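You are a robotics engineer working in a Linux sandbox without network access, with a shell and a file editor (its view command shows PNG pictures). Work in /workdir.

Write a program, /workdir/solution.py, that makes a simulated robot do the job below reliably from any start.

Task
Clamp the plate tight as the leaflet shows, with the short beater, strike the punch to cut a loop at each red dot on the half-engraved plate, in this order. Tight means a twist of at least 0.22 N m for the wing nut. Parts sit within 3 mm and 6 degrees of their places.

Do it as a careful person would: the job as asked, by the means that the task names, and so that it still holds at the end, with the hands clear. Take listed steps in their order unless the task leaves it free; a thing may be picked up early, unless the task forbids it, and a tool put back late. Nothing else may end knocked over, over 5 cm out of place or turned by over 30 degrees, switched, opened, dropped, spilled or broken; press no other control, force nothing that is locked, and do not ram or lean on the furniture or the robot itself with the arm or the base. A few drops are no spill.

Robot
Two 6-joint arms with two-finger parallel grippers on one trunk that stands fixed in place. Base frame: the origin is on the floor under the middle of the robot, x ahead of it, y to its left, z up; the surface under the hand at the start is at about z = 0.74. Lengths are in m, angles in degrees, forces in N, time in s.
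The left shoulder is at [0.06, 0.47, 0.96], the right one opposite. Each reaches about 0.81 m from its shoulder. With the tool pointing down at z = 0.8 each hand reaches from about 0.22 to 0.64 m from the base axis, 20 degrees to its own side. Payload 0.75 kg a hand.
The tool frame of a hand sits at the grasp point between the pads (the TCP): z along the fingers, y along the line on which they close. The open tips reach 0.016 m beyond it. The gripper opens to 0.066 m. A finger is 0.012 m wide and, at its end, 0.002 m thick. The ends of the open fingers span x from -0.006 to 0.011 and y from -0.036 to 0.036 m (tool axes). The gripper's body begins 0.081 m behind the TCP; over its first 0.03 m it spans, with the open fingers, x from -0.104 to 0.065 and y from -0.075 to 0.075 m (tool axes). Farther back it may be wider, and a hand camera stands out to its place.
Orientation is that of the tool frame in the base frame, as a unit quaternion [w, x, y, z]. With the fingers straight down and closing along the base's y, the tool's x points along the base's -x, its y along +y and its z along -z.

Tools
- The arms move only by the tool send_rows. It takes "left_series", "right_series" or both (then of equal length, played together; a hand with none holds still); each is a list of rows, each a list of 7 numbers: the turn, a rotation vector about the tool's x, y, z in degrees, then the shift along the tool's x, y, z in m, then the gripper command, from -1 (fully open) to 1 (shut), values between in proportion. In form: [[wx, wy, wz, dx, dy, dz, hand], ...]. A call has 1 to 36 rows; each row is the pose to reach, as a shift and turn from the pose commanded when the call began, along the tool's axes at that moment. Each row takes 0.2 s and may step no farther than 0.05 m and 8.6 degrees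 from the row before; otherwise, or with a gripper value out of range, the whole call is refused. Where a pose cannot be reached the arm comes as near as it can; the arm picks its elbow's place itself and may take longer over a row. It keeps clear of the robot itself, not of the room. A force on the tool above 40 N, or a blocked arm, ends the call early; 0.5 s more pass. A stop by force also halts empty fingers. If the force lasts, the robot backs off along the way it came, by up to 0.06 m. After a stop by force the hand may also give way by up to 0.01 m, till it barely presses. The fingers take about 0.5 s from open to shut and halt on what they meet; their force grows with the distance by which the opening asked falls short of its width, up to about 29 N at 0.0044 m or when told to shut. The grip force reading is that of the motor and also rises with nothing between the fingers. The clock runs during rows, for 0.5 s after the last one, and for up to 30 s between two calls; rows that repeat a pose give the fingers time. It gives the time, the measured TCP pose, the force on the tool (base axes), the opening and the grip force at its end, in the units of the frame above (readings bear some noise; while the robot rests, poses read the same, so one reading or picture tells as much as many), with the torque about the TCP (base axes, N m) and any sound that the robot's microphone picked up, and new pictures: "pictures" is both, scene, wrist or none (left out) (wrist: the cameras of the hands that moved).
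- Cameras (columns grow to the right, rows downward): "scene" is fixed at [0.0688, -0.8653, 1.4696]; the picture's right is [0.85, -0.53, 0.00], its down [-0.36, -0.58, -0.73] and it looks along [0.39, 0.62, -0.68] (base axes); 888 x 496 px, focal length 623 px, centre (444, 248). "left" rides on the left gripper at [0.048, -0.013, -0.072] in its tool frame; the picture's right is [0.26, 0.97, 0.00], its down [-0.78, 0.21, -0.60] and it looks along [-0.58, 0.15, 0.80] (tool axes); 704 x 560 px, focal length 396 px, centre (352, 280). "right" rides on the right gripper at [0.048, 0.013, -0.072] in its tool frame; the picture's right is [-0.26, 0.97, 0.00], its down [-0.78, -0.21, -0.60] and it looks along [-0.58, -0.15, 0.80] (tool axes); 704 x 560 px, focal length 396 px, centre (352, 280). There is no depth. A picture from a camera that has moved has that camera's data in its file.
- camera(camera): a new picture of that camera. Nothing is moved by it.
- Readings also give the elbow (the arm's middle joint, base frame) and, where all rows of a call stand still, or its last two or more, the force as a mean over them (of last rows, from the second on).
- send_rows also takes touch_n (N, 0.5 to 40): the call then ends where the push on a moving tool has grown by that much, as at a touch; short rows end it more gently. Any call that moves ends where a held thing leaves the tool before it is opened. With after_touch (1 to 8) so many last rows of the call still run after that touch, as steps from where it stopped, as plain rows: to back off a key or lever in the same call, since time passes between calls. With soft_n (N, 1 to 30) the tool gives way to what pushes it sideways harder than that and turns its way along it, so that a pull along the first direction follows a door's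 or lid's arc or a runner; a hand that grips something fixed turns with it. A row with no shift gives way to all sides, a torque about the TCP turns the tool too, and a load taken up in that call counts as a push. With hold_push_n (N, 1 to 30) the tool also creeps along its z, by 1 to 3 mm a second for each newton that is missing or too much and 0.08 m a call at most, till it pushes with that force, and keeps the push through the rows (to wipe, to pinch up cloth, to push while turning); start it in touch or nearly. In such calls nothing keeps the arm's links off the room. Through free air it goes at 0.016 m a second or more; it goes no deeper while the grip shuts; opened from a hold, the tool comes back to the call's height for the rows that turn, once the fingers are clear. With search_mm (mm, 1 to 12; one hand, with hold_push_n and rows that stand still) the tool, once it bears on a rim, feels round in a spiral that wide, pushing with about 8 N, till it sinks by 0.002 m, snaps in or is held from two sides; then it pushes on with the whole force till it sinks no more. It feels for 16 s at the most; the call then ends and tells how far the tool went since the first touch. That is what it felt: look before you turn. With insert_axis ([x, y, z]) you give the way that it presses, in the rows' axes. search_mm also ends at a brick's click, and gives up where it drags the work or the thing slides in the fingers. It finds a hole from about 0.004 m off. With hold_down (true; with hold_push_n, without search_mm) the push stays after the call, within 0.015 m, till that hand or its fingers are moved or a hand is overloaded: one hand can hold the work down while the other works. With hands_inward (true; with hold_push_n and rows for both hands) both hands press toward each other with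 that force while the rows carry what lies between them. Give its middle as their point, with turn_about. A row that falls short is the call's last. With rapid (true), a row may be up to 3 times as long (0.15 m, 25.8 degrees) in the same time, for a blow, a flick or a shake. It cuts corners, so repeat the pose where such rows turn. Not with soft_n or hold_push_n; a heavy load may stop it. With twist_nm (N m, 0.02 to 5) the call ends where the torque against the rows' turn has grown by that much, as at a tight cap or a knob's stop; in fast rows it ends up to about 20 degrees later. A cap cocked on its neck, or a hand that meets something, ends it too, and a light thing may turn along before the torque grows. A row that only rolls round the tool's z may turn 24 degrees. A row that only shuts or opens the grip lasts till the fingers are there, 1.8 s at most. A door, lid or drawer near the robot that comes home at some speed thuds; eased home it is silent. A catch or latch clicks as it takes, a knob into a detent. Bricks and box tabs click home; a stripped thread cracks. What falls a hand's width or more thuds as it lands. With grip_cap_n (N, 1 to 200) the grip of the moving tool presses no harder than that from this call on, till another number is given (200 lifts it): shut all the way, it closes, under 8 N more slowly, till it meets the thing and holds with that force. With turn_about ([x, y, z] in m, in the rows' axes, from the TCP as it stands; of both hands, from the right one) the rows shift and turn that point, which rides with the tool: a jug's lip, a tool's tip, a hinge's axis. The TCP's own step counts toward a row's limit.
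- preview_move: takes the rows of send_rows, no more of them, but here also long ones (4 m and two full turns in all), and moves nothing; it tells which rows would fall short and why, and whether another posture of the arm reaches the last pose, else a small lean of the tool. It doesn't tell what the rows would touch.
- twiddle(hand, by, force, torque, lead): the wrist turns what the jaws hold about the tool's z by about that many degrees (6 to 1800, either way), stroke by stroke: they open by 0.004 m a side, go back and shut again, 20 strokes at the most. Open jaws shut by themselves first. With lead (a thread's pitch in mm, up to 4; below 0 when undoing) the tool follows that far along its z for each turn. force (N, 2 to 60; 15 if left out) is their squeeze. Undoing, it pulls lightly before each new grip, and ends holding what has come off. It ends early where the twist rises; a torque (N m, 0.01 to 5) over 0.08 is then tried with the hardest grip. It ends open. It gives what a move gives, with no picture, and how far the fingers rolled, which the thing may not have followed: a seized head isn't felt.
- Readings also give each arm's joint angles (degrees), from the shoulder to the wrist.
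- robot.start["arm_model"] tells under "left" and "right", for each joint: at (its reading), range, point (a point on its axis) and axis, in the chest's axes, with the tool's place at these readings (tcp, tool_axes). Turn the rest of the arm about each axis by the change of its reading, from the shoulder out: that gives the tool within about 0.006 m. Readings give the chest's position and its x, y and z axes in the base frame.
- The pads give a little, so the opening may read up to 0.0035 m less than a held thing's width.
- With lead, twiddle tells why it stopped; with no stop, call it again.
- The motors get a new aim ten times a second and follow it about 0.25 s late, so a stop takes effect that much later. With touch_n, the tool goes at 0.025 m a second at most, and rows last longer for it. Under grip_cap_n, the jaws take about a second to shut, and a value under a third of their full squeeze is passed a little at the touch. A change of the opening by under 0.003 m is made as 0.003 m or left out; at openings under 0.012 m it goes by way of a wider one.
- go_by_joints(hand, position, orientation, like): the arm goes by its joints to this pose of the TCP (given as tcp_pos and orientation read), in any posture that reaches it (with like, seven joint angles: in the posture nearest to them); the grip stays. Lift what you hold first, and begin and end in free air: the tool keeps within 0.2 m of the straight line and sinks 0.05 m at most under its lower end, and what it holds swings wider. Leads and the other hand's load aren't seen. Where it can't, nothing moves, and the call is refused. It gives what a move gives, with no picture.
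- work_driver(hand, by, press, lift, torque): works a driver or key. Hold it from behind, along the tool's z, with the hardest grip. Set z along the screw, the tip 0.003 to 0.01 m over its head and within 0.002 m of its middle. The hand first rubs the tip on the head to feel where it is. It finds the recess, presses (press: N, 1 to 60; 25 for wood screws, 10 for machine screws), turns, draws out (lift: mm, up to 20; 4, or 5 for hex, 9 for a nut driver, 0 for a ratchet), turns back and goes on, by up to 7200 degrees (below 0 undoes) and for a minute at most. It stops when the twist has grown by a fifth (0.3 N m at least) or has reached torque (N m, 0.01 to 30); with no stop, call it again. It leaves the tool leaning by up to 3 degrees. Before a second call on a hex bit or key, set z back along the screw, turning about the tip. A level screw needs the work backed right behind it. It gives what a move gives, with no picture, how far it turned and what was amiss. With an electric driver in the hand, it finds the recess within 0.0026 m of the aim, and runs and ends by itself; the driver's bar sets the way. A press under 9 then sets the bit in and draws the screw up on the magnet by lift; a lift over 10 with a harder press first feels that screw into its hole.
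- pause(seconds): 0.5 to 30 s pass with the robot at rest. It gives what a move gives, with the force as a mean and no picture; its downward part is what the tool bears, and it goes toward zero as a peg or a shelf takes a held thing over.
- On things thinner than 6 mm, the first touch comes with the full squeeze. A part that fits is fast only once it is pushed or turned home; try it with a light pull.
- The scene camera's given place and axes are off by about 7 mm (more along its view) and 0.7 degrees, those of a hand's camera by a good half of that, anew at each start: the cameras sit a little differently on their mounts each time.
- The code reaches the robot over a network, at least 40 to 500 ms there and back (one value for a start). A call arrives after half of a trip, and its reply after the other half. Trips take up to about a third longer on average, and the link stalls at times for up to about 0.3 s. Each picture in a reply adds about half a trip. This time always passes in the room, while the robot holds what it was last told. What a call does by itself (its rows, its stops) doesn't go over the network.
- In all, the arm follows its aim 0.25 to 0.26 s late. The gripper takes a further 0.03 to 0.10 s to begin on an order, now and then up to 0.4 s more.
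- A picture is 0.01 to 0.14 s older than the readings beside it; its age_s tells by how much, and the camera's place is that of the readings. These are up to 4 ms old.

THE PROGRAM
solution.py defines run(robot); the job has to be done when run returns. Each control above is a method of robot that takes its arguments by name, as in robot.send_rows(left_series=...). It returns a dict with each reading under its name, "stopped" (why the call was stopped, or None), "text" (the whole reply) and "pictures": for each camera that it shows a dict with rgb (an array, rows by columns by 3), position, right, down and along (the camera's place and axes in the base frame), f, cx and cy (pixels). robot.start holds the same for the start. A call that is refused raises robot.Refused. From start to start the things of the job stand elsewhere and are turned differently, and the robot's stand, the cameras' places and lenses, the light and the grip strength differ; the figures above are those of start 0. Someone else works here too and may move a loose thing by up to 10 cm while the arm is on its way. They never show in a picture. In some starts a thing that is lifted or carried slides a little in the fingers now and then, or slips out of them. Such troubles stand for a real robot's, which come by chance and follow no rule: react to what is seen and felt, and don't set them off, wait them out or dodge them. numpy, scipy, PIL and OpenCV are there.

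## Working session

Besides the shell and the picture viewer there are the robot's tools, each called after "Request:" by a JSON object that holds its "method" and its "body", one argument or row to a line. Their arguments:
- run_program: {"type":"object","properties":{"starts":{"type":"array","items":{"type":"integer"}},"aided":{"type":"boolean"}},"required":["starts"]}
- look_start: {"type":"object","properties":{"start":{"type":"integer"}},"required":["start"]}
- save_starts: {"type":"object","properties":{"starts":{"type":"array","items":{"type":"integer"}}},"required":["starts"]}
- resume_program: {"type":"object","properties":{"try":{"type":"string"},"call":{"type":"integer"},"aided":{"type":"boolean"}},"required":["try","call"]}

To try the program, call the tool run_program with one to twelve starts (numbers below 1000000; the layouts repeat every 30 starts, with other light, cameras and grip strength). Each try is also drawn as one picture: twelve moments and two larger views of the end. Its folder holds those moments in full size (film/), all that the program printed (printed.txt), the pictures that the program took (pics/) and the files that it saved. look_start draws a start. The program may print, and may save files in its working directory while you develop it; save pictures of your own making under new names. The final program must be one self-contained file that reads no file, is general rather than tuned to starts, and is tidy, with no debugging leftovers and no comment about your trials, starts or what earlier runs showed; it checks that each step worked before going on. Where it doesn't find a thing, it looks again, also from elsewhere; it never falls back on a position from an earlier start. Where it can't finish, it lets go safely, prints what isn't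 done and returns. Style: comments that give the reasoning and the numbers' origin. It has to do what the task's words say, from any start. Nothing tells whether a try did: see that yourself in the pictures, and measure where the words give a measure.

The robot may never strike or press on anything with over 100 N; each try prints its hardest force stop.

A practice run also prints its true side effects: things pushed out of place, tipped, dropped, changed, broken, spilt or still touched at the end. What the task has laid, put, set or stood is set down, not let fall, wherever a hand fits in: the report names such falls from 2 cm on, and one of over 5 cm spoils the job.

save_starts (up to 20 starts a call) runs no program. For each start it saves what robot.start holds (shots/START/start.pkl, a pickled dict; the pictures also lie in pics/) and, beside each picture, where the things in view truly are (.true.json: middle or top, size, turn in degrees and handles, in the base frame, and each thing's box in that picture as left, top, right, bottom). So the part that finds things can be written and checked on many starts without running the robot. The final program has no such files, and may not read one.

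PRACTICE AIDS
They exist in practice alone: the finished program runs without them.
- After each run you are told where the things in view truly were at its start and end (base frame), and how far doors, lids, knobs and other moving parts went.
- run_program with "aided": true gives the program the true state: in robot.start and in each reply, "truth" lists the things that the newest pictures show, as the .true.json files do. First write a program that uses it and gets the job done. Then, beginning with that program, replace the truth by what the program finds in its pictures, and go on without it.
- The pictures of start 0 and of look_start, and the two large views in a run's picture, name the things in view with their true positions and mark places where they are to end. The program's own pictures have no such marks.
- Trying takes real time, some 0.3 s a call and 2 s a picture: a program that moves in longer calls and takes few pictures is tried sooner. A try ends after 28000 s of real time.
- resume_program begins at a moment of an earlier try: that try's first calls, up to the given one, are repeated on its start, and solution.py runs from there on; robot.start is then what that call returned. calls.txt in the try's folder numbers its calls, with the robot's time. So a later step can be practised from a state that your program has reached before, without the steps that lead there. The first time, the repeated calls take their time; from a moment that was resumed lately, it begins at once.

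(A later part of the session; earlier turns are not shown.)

```bash
cd /workdir; cat src/78_build.py src/65_places.py src/40_arm.py
```

```text
# ----------------------------------------------------------------------------------------------
# Putting the clamp together
# ----------------------------------------------------------------------------------------------

def get_clear(shop, trouble):
    """After a stop or a slip: lifts the hands that are down at work. Gives the things that are missing."""
    note("trouble:", trouble)
    dbg("TROUBLE", trouble)
    dropped = [trouble.thing] if isinstance(trouble, Moved) else []
    for arm in shop.arms.values():
        if arm.grip == 1 and not arm.hold:      # what it was about to take stays where it is
            arm.open_to(arm.opening + 8 * MM)
        with contextlib.suppress(Lost, Stopped):
            arm.send([arm.command] * 3)         # the fingers get time to open, or to shut on nothing
        if arm.hold and not arm.hold.firm:
            dropped.append(arm.hold.thing)
            arm.hold.thing.pose = arm.hold.pose
            arm.hold, arm.load = None, 0.0
            dbg("dropped", dropped[-1], arm.look(), pos(dropped[-1].pose), tru(shop, arm, dropped[-1].name))
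        if arm.tool[2, 3] < TABLE + 0.2 and arm is not shop.waiting:
            with contextlib.suppress(Lost, Stopped):
                arm.rise(0.04)
    return dropped


def recover(shop, thing, trouble, place=None):
    """Gets back to empty hands, and to knowing where a thing is. It may have got into its place after all."""
    if not isinstance(trouble, Moved):
        shop.awkward += [(arm.side, arm.q) for arm in shop.arms.values() if abs(arm.q - PARKED).max() > 5]
    for attempt in range(3):
        get_clear(shop, trouble)
        try:
            for arm in shop.arms.values():
                if arm.hold:
                    put_back(arm.hold)
            if place and np.linalg.norm((thing.middle - pos(shop.block @ place.pose))[:2]) < 0.02:
                last, poses = thing.pose, shop.block @ place.pose @ KINDS[thing.name].alike
                thing.pose = poses[np.argmin(angle_between(poses[:, :3, 0], last[:3, 0]))]
                with contextlib.suppress(Lost):
                    return place.claim(thing, inspect(shop, shop.nearest_arm(thing.middle), thing, 3, False))
            return shop.find_again(thing)
        except (Lost, Stopped) as again:
            trouble = again
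    raise Failed(f"trouble with a {thing.name}: {trouble}")


def start_station(shop, thing, terrain):
    kind = KINDS[thing.name]
    return Station(kind, thing.pose, terrain, (kind.width, kind.wide))


def fetch(shop, thing):
    """Brings a part that no grip suits to an easier spot or rest, or else a part that is in its way."""
    neighbours = [t for t in shop.things if t.name in SMALL_PARTS and not t.placed and t is not thing]
    for part in [thing] + [t for t in neighbours if np.linalg.norm(t.middle - thing.middle) < 0.12]:
        kind = STRAP_ON_EDGE if part.name == "strap" and abs(part.pose[2, 2]) < 0.5 else KINDS[part.name]
        terrain = shop.terrain(part)
        move = plan_fetch(kind, part.pose, terrain, shop.terrain(), shop.block, shop.rng)
        sweep = not move and plan_rake(kind, part.pose, terrain, shop.block, shop.rng)
        if move or sweep:
            if move: dbg("fetch", part, move.kind.exact, move.side, move.cost, pos(move.start), pos(move.end))
            else: dbg("rake", part, sweep.side, sweep.cost, pos(part.pose) * 1e3, sweep.way * 1e3, angle_between(sweep.tool[:3, 2], -EZ), (pos(sweep.tool @ shift(FINGER_END))[2] - TABLE) * 1e3)
            try:
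                if sweep:
                    rake(shop, part, sweep)
                elif hold := take(shop, part, move):
                    set_down(hold, move.end, move.settle)
            except (Lost, Stopped) as trouble:
                recover(shop, part, trouble)
            return True
    return False


def fetch_early(shop, places):
    """Fetches the parts that the finished clamp would shut off, while the block is still bare."""
    clamp = [(KINDS[place.name].shape, shop.block @ place.pose) for place in places]
    for thing in [t for t in shop.things if t.name in SMALL_PARTS]:
        for attempt in range(8):
            if start_station(shop, thing, Terrain(shop.standing(thing) + clamp)).least < 3 or not fetch(shop, thing):
                break


def goal_station(shop, place, thing):
    kind, (poses, slack) = KINDS[place.name], place.choices()
    for aim in (1, 0):                          # parts are put by sight, and may brush a stud if need be
        terrain = Terrain(shop.standing(thing), aim, shop.awkward)
        goal = Station(kind, shop.block @ poses, terrain, (kind.width, kind.loose), slack)
        if np.isfinite(goal.least):
            return goal
    raise Failed(f"no hand reaches the place of a {place.name}")


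def put_in(hold, place, end):
    """Lets a part go at a pose in or just over its place, and sees how it sits. One that sits askew
    where the planner finds no grip for it is taken out again as it was put in."""
    shop, thing, drop = hold.shop, hold.thing, end[2, 3] - place.pose[2, 3]
    for attempt in range(3):
        seat = insert(hold, end, place.entry - drop)
        thing.pose = shift(0, 0, -drop) @ shop.block @ end
        place.claim(thing, inspect(shop, hold.arm, thing, 0.8 if place.entry else 3))
        if thing.placed or attempt == 2 or np.isfinite(start_station(shop, thing, shop.terrain(thing)).least):
            return
        dbg("RETAKE", thing)
        take_again(hold, seat)


def fit_part(shop, place):
    """Brings a part into its place and sees that it sits there."""
    kind = KINDS[place.name]
    spare = [t for t in shop.things if t.name == place.name and not t.placed]
    goal = goal_station(shop, place, spare[0])
    starts = [start_station(shop, t, shop.terrain(t)) for t in spare]
    thing = spare[np.argmin([min(Move(kind, start, goal).cost, start.least + 10) for start in starts])]
    for attempt in range(14):
        try:
            terrain = shop.terrain(thing)
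            start = start_station(shop, thing, terrain)
            move = np.isfinite(start.least) and plan_move(kind, start, goal_station(shop, place, thing), terrain, shop.block, shop.rng)
            if not move:
                if not fetch(shop, thing):
                    shop.find_again(thing)      # it may not lie quite as it seemed
                continue
            dbg("plan", thing, move.side, move.settle is None, move.cost, move.total, move.searched,
                int(angle_between((move.start @ move.grip)[:3, 2], -EZ)), int(angle_between((move.end @ move.grip)[:3, 2], -EZ)))
            hold = take(shop, thing, move)
            if hold and move.settle is not None:
                set_down(hold, move.end, move.settle)
            elif hold:
                put_in(hold, place, inv(shop.block) @ move.end)
        except (Lost, Stopped) as trouble:
            recover(shop, thing, trouble, place)
        if thing.placed:
            return
    raise Failed(f"a {place.name} could not be brought into its place")


# ----------------------------------------------------------------------------------------------
# The clamp as the leaflet shows it, in the block's frame and in the leaflet's order. Of three
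# like parts the far one comes first, while the hand can still lean over the near places.
# ----------------------------------------------------------------------------------------------

class Place:
    """Where a part belongs. `entry`: how many mm over that it meets the rim or stud that guides it;
    nothing guides the plate."""

    def __init__(self, name, station, radius, height, entry, skew=0):
        self.name, self.entry = name, entry * MM
        self.pose = turn(2, station) @ shift(radius * MM, 0, height * MM) @ turn(2, skew)
        self.thing = None

    def choices(self):
        """The poses in which the part may be brought, and what each costs."""
        if self.name == "nut":
            return self.pose @ turn(2, np.arange(0, 180, 7.5)), np.zeros(24)
        if self.name == "post":
            # The far one is reached only with the stud between the fingers and the hand close over
            # the plate's rim. Half way in it is guided enough to be let go.
            rises, spins = np.repeat([0, 2.5, 5], 3), np.tile([0, 2.5, 5], 3)
            return self.pose @ shift(0, 0, rises * MM) @ turn(2, spins), rises / 8
        return self.pose, [0]

    def met_by(self, pose):
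        """Whether a part at this pose is in place, by two thirds of the 3 mm and 6 degrees allowed."""
        off = inv(self.pose) @ pose
        period = {"plate": 360, "strap": 180}.get(self.name)
        slanted = min(angle_between(off[:3, 2], [EZ, -EZ]))
        dbg("met", self.name, pos(off) * 1e3, slanted, heading(off[:3, 0]))
        if self.name == "nut":                  # it hangs loosely on its stud as yet
            return np.linalg.norm(pos(off)) < 4 * MM and slanted < 10
        # Heights are seen less well from above; a part that rests on a rim is at least 4.7 mm too high.
        return (np.linalg.norm(pos(off)[:2]) < 2.2 * MM and pos(off)[2] < 3 * MM and slanted < 4
                and not (period and abs(wrap(heading(off[:3, 0]), period)) > 4))

    def claim(self, thing, pose):
        thing.placed = self.met_by(pose)
        self.thing = thing if thing.placed else None


STRAP_TOP, NUT_LOOSE = 52, 59.3                 # mm; a nut slides down its stud that far by itself
STRAP_SKEW = 2.5                                # degrees; tightening drags a strap about that far back


def leaflet_places():
    return ([Place("anvil", 0, 0, 0, 5.3), Place("ring", 0, 0, 0, 4.7), Place("plate", 0, 0, 12, 0)]
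            + [Place("post", a, SOCKET_CIRCLE, 0, SOCKET_HEIGHT) for a in STATIONS]
            + [Place("strap", a, STUD_CIRCLE, 40, STUD_HEIGHT - 40, STRAP_SKEW) for a in STATIONS]
            + [Place("nut", a, STUD_CIRCLE, NUT_LOOSE + 1, STUD_HEIGHT - NUT_LOOSE - 1) for a in STATIONS])


# ----------------------------------------------------------------------------------------------
# Moving an arm. Plans are in true joint angles; the motors read these less the calibrated
# offsets, and are commanded that much further as their friction will hold them back.
# ----------------------------------------------------------------------------------------------

SHOULDER_JOINT = np.array([0, 1.0, 0, 0, 0, 0])


def quaternion_pose(p, q):
    T = shift(p)
    T[:3, :3] = Rotation.from_quat([*q[1:], q[0]]).as_matrix()
    return T


class Arm:
    def __init__(self, robot, side):
        self.robot, self.side = robot, side
        self.offsets = np.zeros(6)
        self.hold, self.load = None, 0.0        # what is in the hand, and its mass in kg
        self.grip = -1.0
        self.learned = np.zeros((2, 6))         # lag beyond the model, going up and going down
        self.read(robot.start)
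        picture = robot.start["pictures"][side]
        camera = shift(picture["position"])
        axes = np.array([picture[k] for k in ("right", "down", "along")]).T
        camera[:3, :3] = Rotation.from_matrix(axes).as_matrix()
        self.nominal_mount = inv(self.reported) @ camera
        self.mount = self.nominal_mount.copy()
        self.rebase(self.reported, self.motors)

    def rebase(self, command, command_q, adrift=True):
        self.command, self.command_q = command, command_q.copy()
        self.aim = self.q                       # the posture that the command is meant to give
        self.way = np.zeros(6)                  # the way each joint last went
        self.adrift = adrift                    # whether the robot's own command may differ from this one

    # -- readings --

    def read(self, reply):
        self.reply, s = reply, self.side
        self.reported = quaternion_pose(reply[s + "_tcp_pos"], reply[s + "_orientation"])
        self.opening, self.force = reply[s + "_gripper_width"], np.array(reply[s + "_ft_force"])
        self.twist = self.reported[:3, 2] @ reply[s + "_ft_torque"]     # N m about the fingers' axis
        # The angles are rounded to 0.1 degrees, which is 1 mm at the tool; the pose refines them.
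        q = np.delete(reply[s + "_joint angles"], 2) * JOINT_SIGN[s]
        T = fk(s, q)
        miss = np.r_[pos(self.reported) - pos(T), untwist(self.reported @ inv(T))[3:]]
        weight = 1 / np.array([1e-4] * 3 + [1e-3] * 3)
        J = jacobian(s, q) * weight[:, None]
        self.motors = q + np.linalg.solve(J.T @ J + np.eye(6) / 0.05 ** 2, J.T @ (miss * weight))

    @property
    def q(self):
        return self.motors + self.offsets

    @property
    def tool(self):
        return fk(self.side, self.q)

    def look(self):
        """A picture with the arm at rest."""
        self.view = View(self, self.send([self.command], pictures="wrist")["pictures"][self.side])
        return self.view

    # -- commands --

    def call(self, control, **arguments):
        try:
            self.read(control(**arguments))
        except self.robot.Refused as refusal:
            self.adrift = True
            raise Stopped(str(refusal)) from refusal
        if self.reply["stopped"]:
            # After a stop the robot takes a measured pose as its command.
            self.rebase(self.reported, self.motors)
            raise (Lost if "left the tool" in self.reply["stopped"] else Stopped)(self.reply["stopped"])

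    def neutral(self, q):
        """The command under which the joints stay at a posture, with their friction to spare both ways."""
        return q - self.offsets - (self.lag(q, np.ones(6)) + self.lag(q, -np.ones(6))) / 2

    def anchor(self, q):
        """Goes to a posture by an absolute command. Rows count from the robot's last command, which it
        changes without saying to what after a stop or at the end of its reach."""
        command_q = self.neutral(q)
        T = fk(self.side, command_q)
        x, y, z, w = Rotation.from_matrix(T[:3, :3]).as_quat().tolist()
        like = np.insert(q * JOINT_SIGN[self.side], 2, 0).tolist()
        self.call(self.robot.go_by_joints, hand=self.side, position=pos(T).tolist(), orientation=[w, x, y, z], like=like)
        self.rebase(T, command_q, False)

    def send(self, poses, **options):
        """Commands these poses, one a row, in as many calls as it takes."""
        for first in range(0, len(poses), 36):
            batch = poses[first:first + 36]
            steps = untwist(inv(self.command) @ np.array(batch))
            rows = np.c_[np.degrees(steps[:, 3:]), steps[:, :3], np.full(len(batch), self.grip)]
            self.call(self.robot.send_rows, **{self.side + "_series": rows.tolist()}, **options)
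            self.command = batch[-1]
        return self.reply

    def lag(self, q, way):
        """Degrees by which each motor comes to rest off its command, going one way or the other.

        Measured in slow moves through free air; it grows with the torque that a joint bears.
        """
        g = gravity_torque(self.side, q, self.load)
        up = [-0.13, 0.085 * g[1] - 0.4, -0.15, 0.5 * g[3] - 0.15, 0.5 * g[4] - 0.1, -0.1]
        down = [0.15, 0.24 * g[1] + 0.6, 0.15 * g[2], 0.5 * g[3] + 0.15, 0.5 * g[4] + 0.28, 0.1]
        return np.where(way > 0, up + self.learned[0], down + self.learned[1])

    def rows(self, first, last, rapid=False):
        """Poses from one command to the next. A row may step 0.05 m and 8.6 degrees, or 24 if it only
        rolls; a rapid one thrice that."""
        span = untwist(inv(fk(self.side, first)) @ fk(self.side, last))
        most = 8.2 if (last - first)[:5].any() else 23
        share = max(np.linalg.norm(span[:3]) / 0.047, np.degrees(np.linalg.norm(span[3:])) / most)
        return list(fk(self.side, np.linspace(first, last, int(share / (3 if rapid else 1)) + 2)[1:]))

    def drive(self, q, path, speed, hold=1, **options):
        """Commands the way from posture q through others, at so many metres a row at the most."""
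        command_q, way, poses = self.command_q, self.way, [self.command]
        for goal in path:
            change = goal - q
            moves = abs(change) > 0.03          # a third of an encoder step
            way = np.where(moves, np.sign(change), way)
            span = np.linalg.norm(pos(fk(self.side, q)) - pos(fk(self.side, goal)))
            rows, share = np.ceil(max(span / speed, abs(change).max() / speed / 400, 1)), 0.0
            while share < 0.999:
                step = 1 / rows
                if change[1] < -0.03 and not options.get("rapid"):
                    # A shoulder that is asked to lift faster than it can trips the force stop.
                    step = min(step, max(2 * lifting_reserve(self.side, q + change * share, self.load), 0.6) / -change[1])
                share = min(share + step, 1)
                via = q + change * share
                aim = np.where(moves, via - self.offsets - self.lag(via, way), command_q)
                poses += self.rows(command_q, aim, options.get("rapid"))
                command_q = aim
            q = np.where(moves, goal, q)
        self.send(poses[1:] + poses[-1:] * hold, **options)
        self.command_q, self.way, self.aim = command_q, way, q

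    def follow(self, path, speed=0.04, **options):
        """Moves through postures in free air."""
        if self.adrift:
            with contextlib.suppress(Stopped):
                before = self.q
                self.anchor(self.q)
                dbg("anchor", self.q - before)
        leg = path[-1] - ([self.q] + list(path))[-2]
        self.drive(self.q, path, speed, **options)
        self.adrift = np.linalg.norm(pos(self.tool - fk(self.side, self.aim))) > 12 * MM
        if self.adrift: dbg("ADRIFT", self.side, speed, self.q - self.aim, self.q.round())
        # Only slow last legs show the friction; fast ones overshoot.
        if speed <= 0.015 and not self.adrift:
            miss = np.clip(self.q - self.aim, -0.5, 0.5) * (abs(leg) > 0.4) * 0.35
            self.learned = np.clip(self.learned + [miss * (self.way > 0), miss * (self.way < 0)], -0.8, 0.8)

    def ease(self, path, speed=0.004, **options):
        """Slow moves in or near contact. They go on from the last aim and not from the readings,
        so the soft joints give way to what the hand meets."""
        self.drive(self.aim, path, speed, **options)

    def relax(self):
        """Takes the strain off whatever the hand touches: the joints are told to stay where they are."""
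        q, command_q = self.q, self.neutral(self.q)
        self.send(self.rows(self.command_q, command_q))
        self.command_q, self.aim, self.way = command_q, q, np.zeros(6)

    def stir(self, radius):
        """Draws a small circle with waist and wrist, while shoulder and elbow keep their push. The more
        level the hand, the flatter the circle, since the wrist would only bob it up and down."""
        share = np.array([0.3, 0, 0, 1, 1, 0])
        slopes = jacobian(self.side, self.aim)[:3] * share * [[1], [1], [0.7]]
        steer = share[:, None] * np.linalg.pinv(np.r_[slopes, 0.2 * MM * np.eye(6)])[:, :2]
        middle = self.aim
        self.ease([middle + steer @ polar(radius, a) for a in range(0, 361, 45)] + [middle], 0.01)

    def dipped(self, q, depth):
        """The posture in which the shoulder alone has taken the tool down by so much."""
        return q + SHOULDER_JOINT * depth / -jacobian(self.side, q)[2, 1]

    def descend(self, landing, beyond=0.0, speed=0.003):
        """Comes down to a posture by the shoulder, and is told to go `beyond` it. Small steps first
        take up the friction, which varies by several millimetres; the rest is then followed exactly."""
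        start, drop = self.tool[2, 3], self.tool[2, 3] - fk(self.side, landing)[2, 3]
        # The first step starts from the present command, or half a degree short of where the shoulder should give.
        expected = self.lag(self.q, np.ones(6))[1]
        spare = (self.motors - self.command_q)[1] - expected if self.way[1] > 0 else 0.5
        self.aim = self.q - SHOULDER_JOINT * spare
        for _ in range(8):
            self.ease([self.dipped(self.aim, 2.5 * MM)], speed)
            if start - self.tool[2, 3] > MM:
                break
        dbg("descend", _, spare, (self.q - self.aim)[1], (start - self.tool[2, 3]) * 1e3, drop * 1e3)
        self.ease([self.dipped(self.aim, max(drop - start + self.tool[2, 3], 0) + beyond)], speed)
        short = drop - start + self.tool[2, 3]
        if short > 1.5 * MM and not beyond:
            self.ease([self.dipped(self.aim, min(short, 6 * MM))], speed)

    def line_up(self, T, height, point=np.zeros(3), tolerance=0.6 * MM):
        """Gets ready to come down onto a pose by the shoulder alone; gives the posture down there.

        The shoulder moves smoothly, but the other joints stick and then jump by half a degree,
        some 2 mm at the tool. So they are set beforehand: the wrist is drawn back and brought up
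        again till the shoulder's arc takes `point` (tool frame) through its place.
        """
        ideal = posture(self.side, T, self.q, point)
        change = self.dipped(ideal, -height) - self.q
        change *= abs(change) > [0.3, 0.15, 0.7, 2, 2, 2]
        if change.any():
            self.follow([self.q + change], 0.01)

        def askew(q):
            return np.degrees(np.linalg.norm(untwist(fk(self.side, q) @ inv(fk(self.side, ideal)))[3:]))

        for attempt in range(8):
            landing = posture(self.side, T, self.q, point, keep=(0, 2, 3, 4, 5))
            miss = np.linalg.norm(pos((fk(self.side, landing) - T) @ shift(point)))
            better = posture(self.side, T, self.q, point, keep=(0, 2))
            if askew(better) > 2.5:             # the wrist of a level hand cannot make up for the elbow
                better = posture(self.side, T, self.q, point, keep=(0,))
            change = self.dipped(better, -height) - self.q
            if attempt == 7 or (miss < tolerance * (1 + attempt / 6) and (askew(landing) < 1.2 or abs(change[2:]).max() < 1)):
                dbg("line_up", attempt, miss * 1e3, askew(landing))
                return landing
            moves = abs(change) > [1, 0, 0.1, 0.1, 0.1, 0.4]
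            # The shoulder joins in only where the hand would otherwise end up too low.
            moves[1] = change[1] < self.dipped(self.q, -height / 2)[1] - self.q[1]
            self.follow([self.q + (change - [0, 0.5, 0.8, 1.1, 1.1, 1.1]) * moves, self.q + change * moves], 0.008)

    def line(self, start, end, step=0.015, **how):
        """Postures along a straight line between two tool poses, without the first."""
        span = np.r_[pos(end) - pos(start), untwist(end @ inv(start))[3:]]
        n = int(max(np.linalg.norm(span[:3]) / step, np.degrees(np.linalg.norm(span[3:])) / 10)) + 1
        path = [self.q]
        for k in range(1, n + 1):
            path.append(posture(self.side, about(pos(start), twist(span * k / n)) @ start, path[-1], **how))
        return path[1:]

    def rise(self, height, speed=0.012):
        self.follow(self.line(self.tool, shift(height * EZ) @ self.tool, 0.01), speed)

    def open_to(self, opening):
        """Sets the fingers' opening for the moves that follow."""
        self.grip = float(np.clip(1 - 2 * opening / MAX_OPENING, -1, 1))

    def set_grip(self, opening, **options):
        """Opens or shuts the fingers with the arm at rest."""
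        self.open_to(opening)
        self.send([self.command] * 3, **options)
```

```bash
cd /workdir; cat src/80_screw.py src/dev_r.py; grep -n "dbg\|tru(" src/50_calib.py src/55_search.py
```

```text
# ----------------------------------------------------------------------------------------------
# Turning the wing nuts. An upright hand takes a nut by the tips of its wings and rolls it half a
# turn at a time. Over the far stud the hand has to slant, and a slanted hand can swing only a
# quarter turn round the stud; so there it takes the nut by its tips and by one wing in turn.
# ----------------------------------------------------------------------------------------------

RUN_DOWN = 2150                                 # degrees from where a nut hangs to where it meets the strap
# The twist reading that leaves 0.22 N m well behind. An upright hand's is good to 0.08 N m; in a
# slanted hand's, the friction of all joints adds up to 0.2.
TIGHT_UPRIGHT, TIGHT_SLANTED = 0.33, 0.48
# A spot of the nut (toward the hand, up), the spot of the pads that goes there (tool x, z), the opening
# that is asked and the openings of a good grip; all in mm.
NutGrip = namedtuple("NutGrip", "spot pad asked fits")
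# The tips span 40.6 mm. Asking 5 mm less gives the full squeeze; but should they slip, the fingers
# do not close past the wings, which would wedge the nut loose again.
TIPS_UPRIGHT = NutGrip((0, 19), (0, 8), 35.5, (33, 44))
TIPS_SLANTED = NutGrip((0, 21.5), (0, 5), 35.5, (33, 44))
WING = NutGrip((13, 20), (0, 11), 0, (1.5, 8))  # 12 mm of lever, so 0.25 N m pry weak fingers open
HUB = NutGrip((0, 11), (9, 8), 0, (1.5, 22))    # both wings lie between the pads: thrice the lever, but 20 degrees of play
CLEAR_OF_NUT, HOVER = 58 * MM, 14 * MM
ROLL = np.array([0, 0, 0, 0, 0, 1.0])
STRAP_END = Kind("strap", STRAP, 0, 18, [(pinch((-28, 0, 8), 0, p, 11), steep(p)) for p in PITCHES], HALF_TURN)


def skew_of(shop, place):
    return wrap(heading((inv(shop.block @ place.pose) @ place.thing.pose)[:3, 0]), 180)


def straighten(shop, place):
    """Turns a strap back that has swung round its stud: the fingers shut on one of its ends,
    square to how it should lie, and give it time to follow if the nut bears on it."""
    strap, kind = place.thing, STRAP_END

    def back():
        return about(pos(strap.pose), turn(2, -np.clip(skew_of(shop, place), -10, 10)))

    square = back()
    station = Station(kind, square @ strap.pose, shop.terrain(strap), (kind.width, kind.wide))
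    move = Move(kind, station, station)
    dbg("straighten", move.side, move.cost, skew_of(shop, place) + STRAP_SKEW, angle_between((move.start @ move.grip)[:3, 2], -EZ))
    arm = shop.arms[move.side]
    tool = approach(shop, arm, strap, inv(square) @ move.start @ move.grip, kind.wide) if np.isfinite(move.cost) else None
    if tool is not None:
        arm.descend(arm.line_up(back() @ tool, 7 * MM))
        arm.set_grip(0)
        dbg("squeeze", arm.opening, skew_of(shop, place) + STRAP_SKEW, tru(shop, arm, 'strap', strap.middle))
        arm.send([arm.command] * 30)
        dbg("squeezed", arm.opening, arm.look(), tru(shop, arm, 'strap', strap.middle))
        arm.set_grip(kind.wide)
        arm.rise(0.04)


class Winding:
    """Works one nut. The hand's `angle` round the stud is zero when it points away from its shoulder."""

    def __init__(self, shop, nut, under):
        """`under`: the place of the strap that the nut bears on."""
        self.shop, self.nut, self.under = shop, nut, under
        self.stud, self.wings = pos(nut.pose)[:2], heading(nut.pose[:3, 0])
        self.turned, self.gap = 0.0, np.inf     # degrees gone, and the height over the strap as last seen
        self.idle = []                          # angles and twists read while the nut ran free
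        self.bears = False                      # whether a grip has given way
        self.resisted, self.fixes = 0, 0        # how often the nut seemed tight, and the strap was straightened
        side = nearest_side(nut.middle)
        self.arm, self.outward = shop.arms[side], heading(nut.middle - SHOULDER[side])
        # The least slant that keeps elbow and wrist well bent. `share` of a stroke is made by swinging
        # round the stud and the rest by rolling, which tips the fingers but needs no reach.
        for self.span, self.share, self.slant in itertools.chain(
                itertools.product([180], [0], range(0, 13, 2)),
                itertools.product([90], (1, 0.9, 0.8, 0.7, 0.6), range(20, 54, 2))):
            self.tips = self.grip = TIPS_SLANTED if self.share else TIPS_UPRIGHT
            q = ik(side, self.pose(np.array([0, self.span / 2])))
            if q[:, 2].min() > 34 and q[:, 4].min() > 19:
                dbg("winding", side, self.span, self.share, self.slant)
                return
        raise Failed("no hand reaches a nut to turn it")

    @property
    def foot(self):
        return self.shop.block[2, 3] + np.interp(self.turned, [0, RUN_DOWN], [NUT_LOOSE, STRAP_TOP]) * MM

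    @property
    def angle(self):
        return wrap(heading(self.arm.tool[:3, 1]) - 90 - self.outward)

    def pose(self, angle):
        """The tool's pose in the present grip."""
        (out, up), (side, depth) = np.array([self.grip.spot, self.grip.pad]) * MM
        swing = self.share * np.clip(angle, -45, 45)
        rest = np.radians(angle - swing)
        roll = np.degrees(np.arctan2(np.sin(rest), np.cos(rest) * np.cos(np.radians(self.slant))))
        return (shift(*self.stud, self.foot + up) @ shift(*-polar(out, self.outward + angle), 0)
                @ pointing(self.outward + swing, self.slant) @ turn(2, -roll) @ shift(-side, 0, -depth))

    def arc(self, first, last, up=0.0):
        """Postures from one angle to another, both included."""
        angles = np.linspace(first, last, 2 + int(abs(first - last) * self.share / 7.6))
        return [posture(self.arm.side, shift(up * EZ) @ self.pose(angle), self.arm.q) for angle in angles]

    def roll(self, degrees):
        self.arm.ease([self.arm.aim - ROLL * degrees], 0.055)

    def miss(self, angle):
        """How far the pads are from where they should be."""
        return pos((self.arm.tool - self.pose(angle)) @ shift(0.01 * EZ))

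    def glance(self):
        """Sees where the nut is for this arm and how its wings stand; tells whether it is seen."""
        nut, view, fits = self.nut, self.arm.look(), []
        guess = shift(*self.stud, self.foot) @ turn(2, self.wings)
        for lag in (0, 25, -25, 50, 75, 100, -50):
            fits.append(fit_shape([view], NUT, guess @ turn(2, lag), freedom([2.5] * 3, [1, 1, 15]),
                                  (22, 14, 8, 5, 3, 3), self.shop.solids(nut.middle, nut)))
            if fits[-1].match > 0.7:
                break
        fit = max(fits, key=lambda fit: fit.match)
        lag = wrap(heading(fit.pose[:3, 0]) - self.wings - 40, 180) + 40
        dbg("glance", nut, view, fit, (pos(fit.pose) - pos(guess)) * 1e3, "lag %.0f" % lag, tru(self.shop, self.arm, 'nut', nut.middle), tru(self.shop, self.arm, 'strap', nut.middle))
        if fit.match > 0.45:
            self.stud, self.wings = pos(fit.pose)[:2], self.wings + lag
            self.turned = self.turned and max(self.turned - lag, 0)
            self.gap = fit.pose[2, 3] - self.shop.block[2, 3] - STRAP_TOP * MM
            nut.pose = shift(*pos(nut.pose)[:2], self.foot) @ turn(2, self.wings)
            strap = self.under.thing
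            below = fit_shape([view], STRAP, shift(*self.stud - pos(strap.pose)[:2], 0) @ strap.pose,
                              freedom([1.5] * 3, [0.5, 0.5, 6]), (18, 11, 7, 4, 3, 3), self.shop.solids(nut.middle, strap))
            dbg("strap", strap, below, wrap(heading((inv(self.shop.block @ self.under.pose) @ below.pose)[:3, 0]), 180) + STRAP_SKEW, np.degrees(np.sqrt(inv(below.information)[5, 5])) if below.match else 0)
            if below.match > 0.5:
                strap.pose = strap.pose @ turn(2, heading((inv(strap.pose) @ below.pose)[:3, 0]))
        return fit.match > 0.45

    def sight(self):
        """Comes to the nut from anywhere."""
        shop, arm, terrain = self.shop, self.arm, self.shop.terrain()
        arm.open_to(MAX_OPENING)
        for angle in (20, -25, 45):
            shop.travel(arm, lookout(shop, arm, self.nut, self.pose(angle), terrain), terrain)
            if self.glance():
                return
        raise Moved(self.nut)

    def choose(self):
        """Picks the grip that suits the wings; gives the angles at which the stroke begins and ends."""
        wings = self.wings - self.outward
        # For the last strokes the tips are taken askew, so that the squeeze helps the turn.
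        lead = 15 * (self.turned > RUN_DOWN - self.span)
        if not self.share:
            return wrap(wings - 110, 180) + 20 + lead, -90
        # To hand the nut over from one strong grip to the other, the hand rolls on past the ends of its swing.
        swing = 45 * self.share
        last, play = (-swing - 32, 33) if self.bears else (-45, 8)
        wings = (wings - last - play) % 180 + last + play
        if wings < 53:
            self.grip = HUB if self.bears else WING
            return min(wings, 45), last
        self.grip = self.tips
        return min(wings - 90 + lead, swing + 17 if lead else 45), -45

    def state(self, angle):
        a = self.arm; M = np.array(a.reply[a.side + '_ft_torque'])
        return '%s %.0f w %.1f G %.0f Mz %.2f miss %s dq %s' % ({WING: 'WING', HUB: 'HUB'}.get(self.grip, 'tips'), angle, a.opening * 1e3, a.reply[a.side + '_grasp_force'], M[2], (self.miss(angle) * 1e3).round(1), a.q - a.aim)

    def take(self):
        """Swings back and takes the nut; gives the angles for the stroke, or None if that went amiss."""
        arm, (start, last) = self.arm, self.choose()
        arm.open_to(CLEAR_OF_NUT)
        if self.share or abs(self.miss(self.angle)).max() > 4 * MM:
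            # Coming down to the hover leaves the shoulder's friction taken up for the last bit.
            arm.follow(self.arc(self.angle, start, HOVER + 8 * MM) + [arm.dipped(self.arc(start, start)[0], -HOVER)], 0.03)
        else:
            self.roll(start - self.angle)
        dbg("hover", self.state(start))
        grip, wings = self.grip, self.wings
        if not self.glance():
            return self.sight()
        if abs(self.choose()[0] - self.angle) < 30:
            start, last = self.choose()
        elif abs(self.wings - wings) < 10:      # on the border between two choices, the first one stands
            self.grip, start = grip, start + self.wings - wings
        else:
            return None
        if abs(self.miss(start)).max() > 2.5 * MM:
            arm.descend(arm.line_up(self.pose(start), HOVER - 2 * MM, 0.01 * EZ, 1.5 * MM), speed=0.006)
        elif abs(start - self.angle) > 3:
            self.roll(start - self.angle)
        if abs(self.miss(start)).max() > 4 * MM:
            dbg("MISS", self.state(start))
            return None
        arm.set_grip(self.grip.asked * MM)
        dbg("grip", self.state(start))
        if self.grip.fits[0] < arm.opening / MM < self.grip.fits[1]:
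            return start, last
        return arm.set_grip(CLEAR_OF_NUT)

    def twist(self, angle):
        """The twist on the nut: the reading, less what the joints' friction gave at this angle before."""
        reading = self.arm.reply[self.arm.side + "_ft_torque"][2]
        angles, readings = np.array(self.idle or [(0, reading)]).T
        weights = np.exp(-0.5 * ((angles - angle) / 8) ** 2) + 1e-3
        if self.turned < RUN_DOWN - self.span - 50 and reading < TIGHT_UPRIGHT:
            self.idle.append((angle, reading))
        return reading - np.average(readings, weights=weights)

    def stroke(self, start, last):
        """Turns the nut as far as the hand goes, or till it resists. Tells whether two of three
        readings in a row showed it tight, and whether the grip gave way."""
        arm, angle, up = self.arm, start, 0.0
        twists, openings, tight, gave = [0.0, 0.0], [arm.opening], False, False
        try:
            while angle > last and not (tight or gave):
                # Till it has caught the thread, the nut is kept down so that it stays on its stud.
                loose, late = self.turned < 200, self.turned + start - angle > RUN_DOWN - 30
                # Once it bears, the twist grows by 0.004 N m a degree, and the strap creeps as long as that lasts.
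                step = min(12 if late else 16 if loose or self.share else 31, angle - last)
                if self.share:
                    # A hand that sagged as it swings would come to bear on the strap.
                    up = -3 * MM if loose else np.clip(up - 0.6 * self.miss(angle)[2], -2 * MM, 6 * MM)
                    arm.ease(self.arc(angle, angle - step, up)[1:], 0.02)
                else:
                    self.roll(-step)
                angle -= step
                twists.append(self.twist(angle))
                openings.append(arm.opening)
                tight = np.median(twists[-3:]) > (TIGHT_SLANTED if self.share else TIGHT_UPRIGHT)
                gave = (arm.opening < max(openings) - 1.5 * MM if self.grip is self.tips else
                        arm.opening > min(openings) + (3 if self.grip is HUB else 1.5) * MM)
                if self.miss(angle)[2] * (1 if loose else -1) > 5.5 * MM:
                    break
        except Lost:
            gave = True
        self.wings, self.turned = self.wings - start + self.angle, self.turned + start - self.angle
        if self.turned > RUN_DOWN - 30:
            with contextlib.suppress(Lost):
                arm.relax()
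        # Round the hub the fingers are low, and opened wide they might strike the strap.
        with contextlib.suppress(Lost):
            arm.set_grip(arm.opening + 7 * MM if self.grip is HUB else CLEAR_OF_NUT)
        dbg("stroke", int(self.turned), tight, gave, np.array(twists[2:]), *([(np.array(openings) * 1e3).round(1)] if self.turned > RUN_DOWN else []))
        return tight, gave

    def mind_strap(self, skew, play):
        """Straightens the strap if it lies more than `play` degrees off that skew; tells whether it had to."""
        if abs(skew_of(self.shop, self.under) + STRAP_SKEW - skew) < play + 0.3 * self.fixes:
            return False
        self.fixes += 1
        self.arm.rise(0.03)
        straighten(self.shop, self.under)
        self.sight()
        return True

    def advance(self):
        """Makes a stroke; tells whether the nut is tight. It also is when it no longer follows a strong
        grip: with the weakest squeeze, 21 N, the tips give 0.35 N m and the hub more."""
        angles = self.take()
        if angles is None:
            return False
        before, (tight, gave) = self.turned, self.stroke(*angles)
        if self.turned < RUN_DOWN and not (tight or gave or self.grip is HUB):
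            return False
        tried = gave if self.grip is HUB else self.grip is self.tips and self.turned - before > 20
        self.arm.rise(0.03)
        self.sight()
        # Seen from close by, a nut looks up to 2.5 mm higher than it is.
        down = self.turned > RUN_DOWN - 300 and self.gap < 4 * MM
        self.bears |= down and gave
        dbg("advance", tight, tried, self.turned - before, self.gap * 1e3)
        resists = down and (tight or tried and self.turned - before < 8)
        # The twist takes some 60 degrees to build up, so sooner than that it has to show twice.
        self.resisted += resists
        return resists and (self.turned > RUN_DOWN + 60 or self.resisted > 1)

    def wind(self, tighten):
        """Runs the nut down till it is just short of the strap, or tightens it."""
        done = False
        self.sight()
        for _ in range(60):
            if not tighten and self.turned > RUN_DOWN - 200:
                return self.arm.rise(0.03)
            try:
                if not done:
                    self.mind_strap(STRAP_SKEW, 2.3 if tighten and self.turned < RUN_DOWN - 50 else 10)
                    done = self.advance()
                elif not self.mind_strap(0, 4):
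                    return
            except (Lost, Stopped) as trouble:
                if isinstance(trouble, Moved) and trouble.thing is self.nut:
                    raise
                self.arm.open_to(CLEAR_OF_NUT)
                get_clear(self.shop, trouble)
                self.sight()
        raise Failed("a nut does not get tight")


def tighten_clamp(shop, places):
    """All nuts are run down before any is tightened, so that the plate is not tipped."""
    straps, nuts = ([place for place in places if place.name == name] for name in ("strap", "nut"))
    windings = {place: Winding(shop, place.thing, under) for place, under in zip(nuts, straps)}
    steps = [(place, False) for place in nuts[::-1]] + [(place, True) for place in nuts]
    for attempt in range(len(steps) + 3):
        place, tight = steps[0]
        try:
            windings[place].wind(tight)
            steps.pop(0)
        except Moved as trouble:                # it has come off its stud
            recover(shop, place.thing, trouble)
            place.thing.placed = False
            fit_part(shop, place)
            windings[place] = Winding(shop, place.thing, windings[place].under)
        if not steps:
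            return
    raise Failed("a nut keeps coming off its stud")

import traceback
_run,_fit,_tight,_fe,_let=run,fit_part,tighten_clamp,fetch_early,let_go
EXPERIMENT=False; WINDINGS=[]; _wi=Winding.__init__
def _w(s,*a): _wi(s,*a); WINDINGS.append(s)
Winding.__init__=_w
def fetch_early(shop,p): save_state(shop,'cal'); _fe(shop,p); save_state(shop,'fetched')
def fit_part(shop,p):
    _fit(shop,p); save_state(shop,'p%d'%(sum(t.placed for t in shop.things)-1))
def tighten_clamp(shop,n): _tight(shop,n); save_state(shop,'tight')
def let_go(shop):
    save_state(shop,'last')
    if shop.named('nut') and not any(a.hold for a in shop.arms.values()) and all(t.placed for t in shop.named('nut')):
        L=shop.arms['left']; L.open_to(MAX_OPENING); dbg('end',*shop.peek(L,apply(shop.named('plate')[0].pose,DOTS)[1],.2))
        if EXPERIMENT and 'truth' in L.reply and len(WINDINGS)==3:
            dbg('straps',tru(shop,L,'strap'))
            for w in WINDINGS[:2]:
                w.sight(); dbg('before',tru(shop,w.arm,'strap',w.nut.middle))
                w.under.pose=w.under.pose@turn(2,skew_of(shop,w.under)+5); straighten(shop,w.under); w.sight(); dbg('after',w.stroke()); w.arm.rise(.03); w.sight()
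    _let(shop)
def run(robot):
    try: _run(Counting(robot))
    except Exception: LOG(traceback.format_exc()); raise
```

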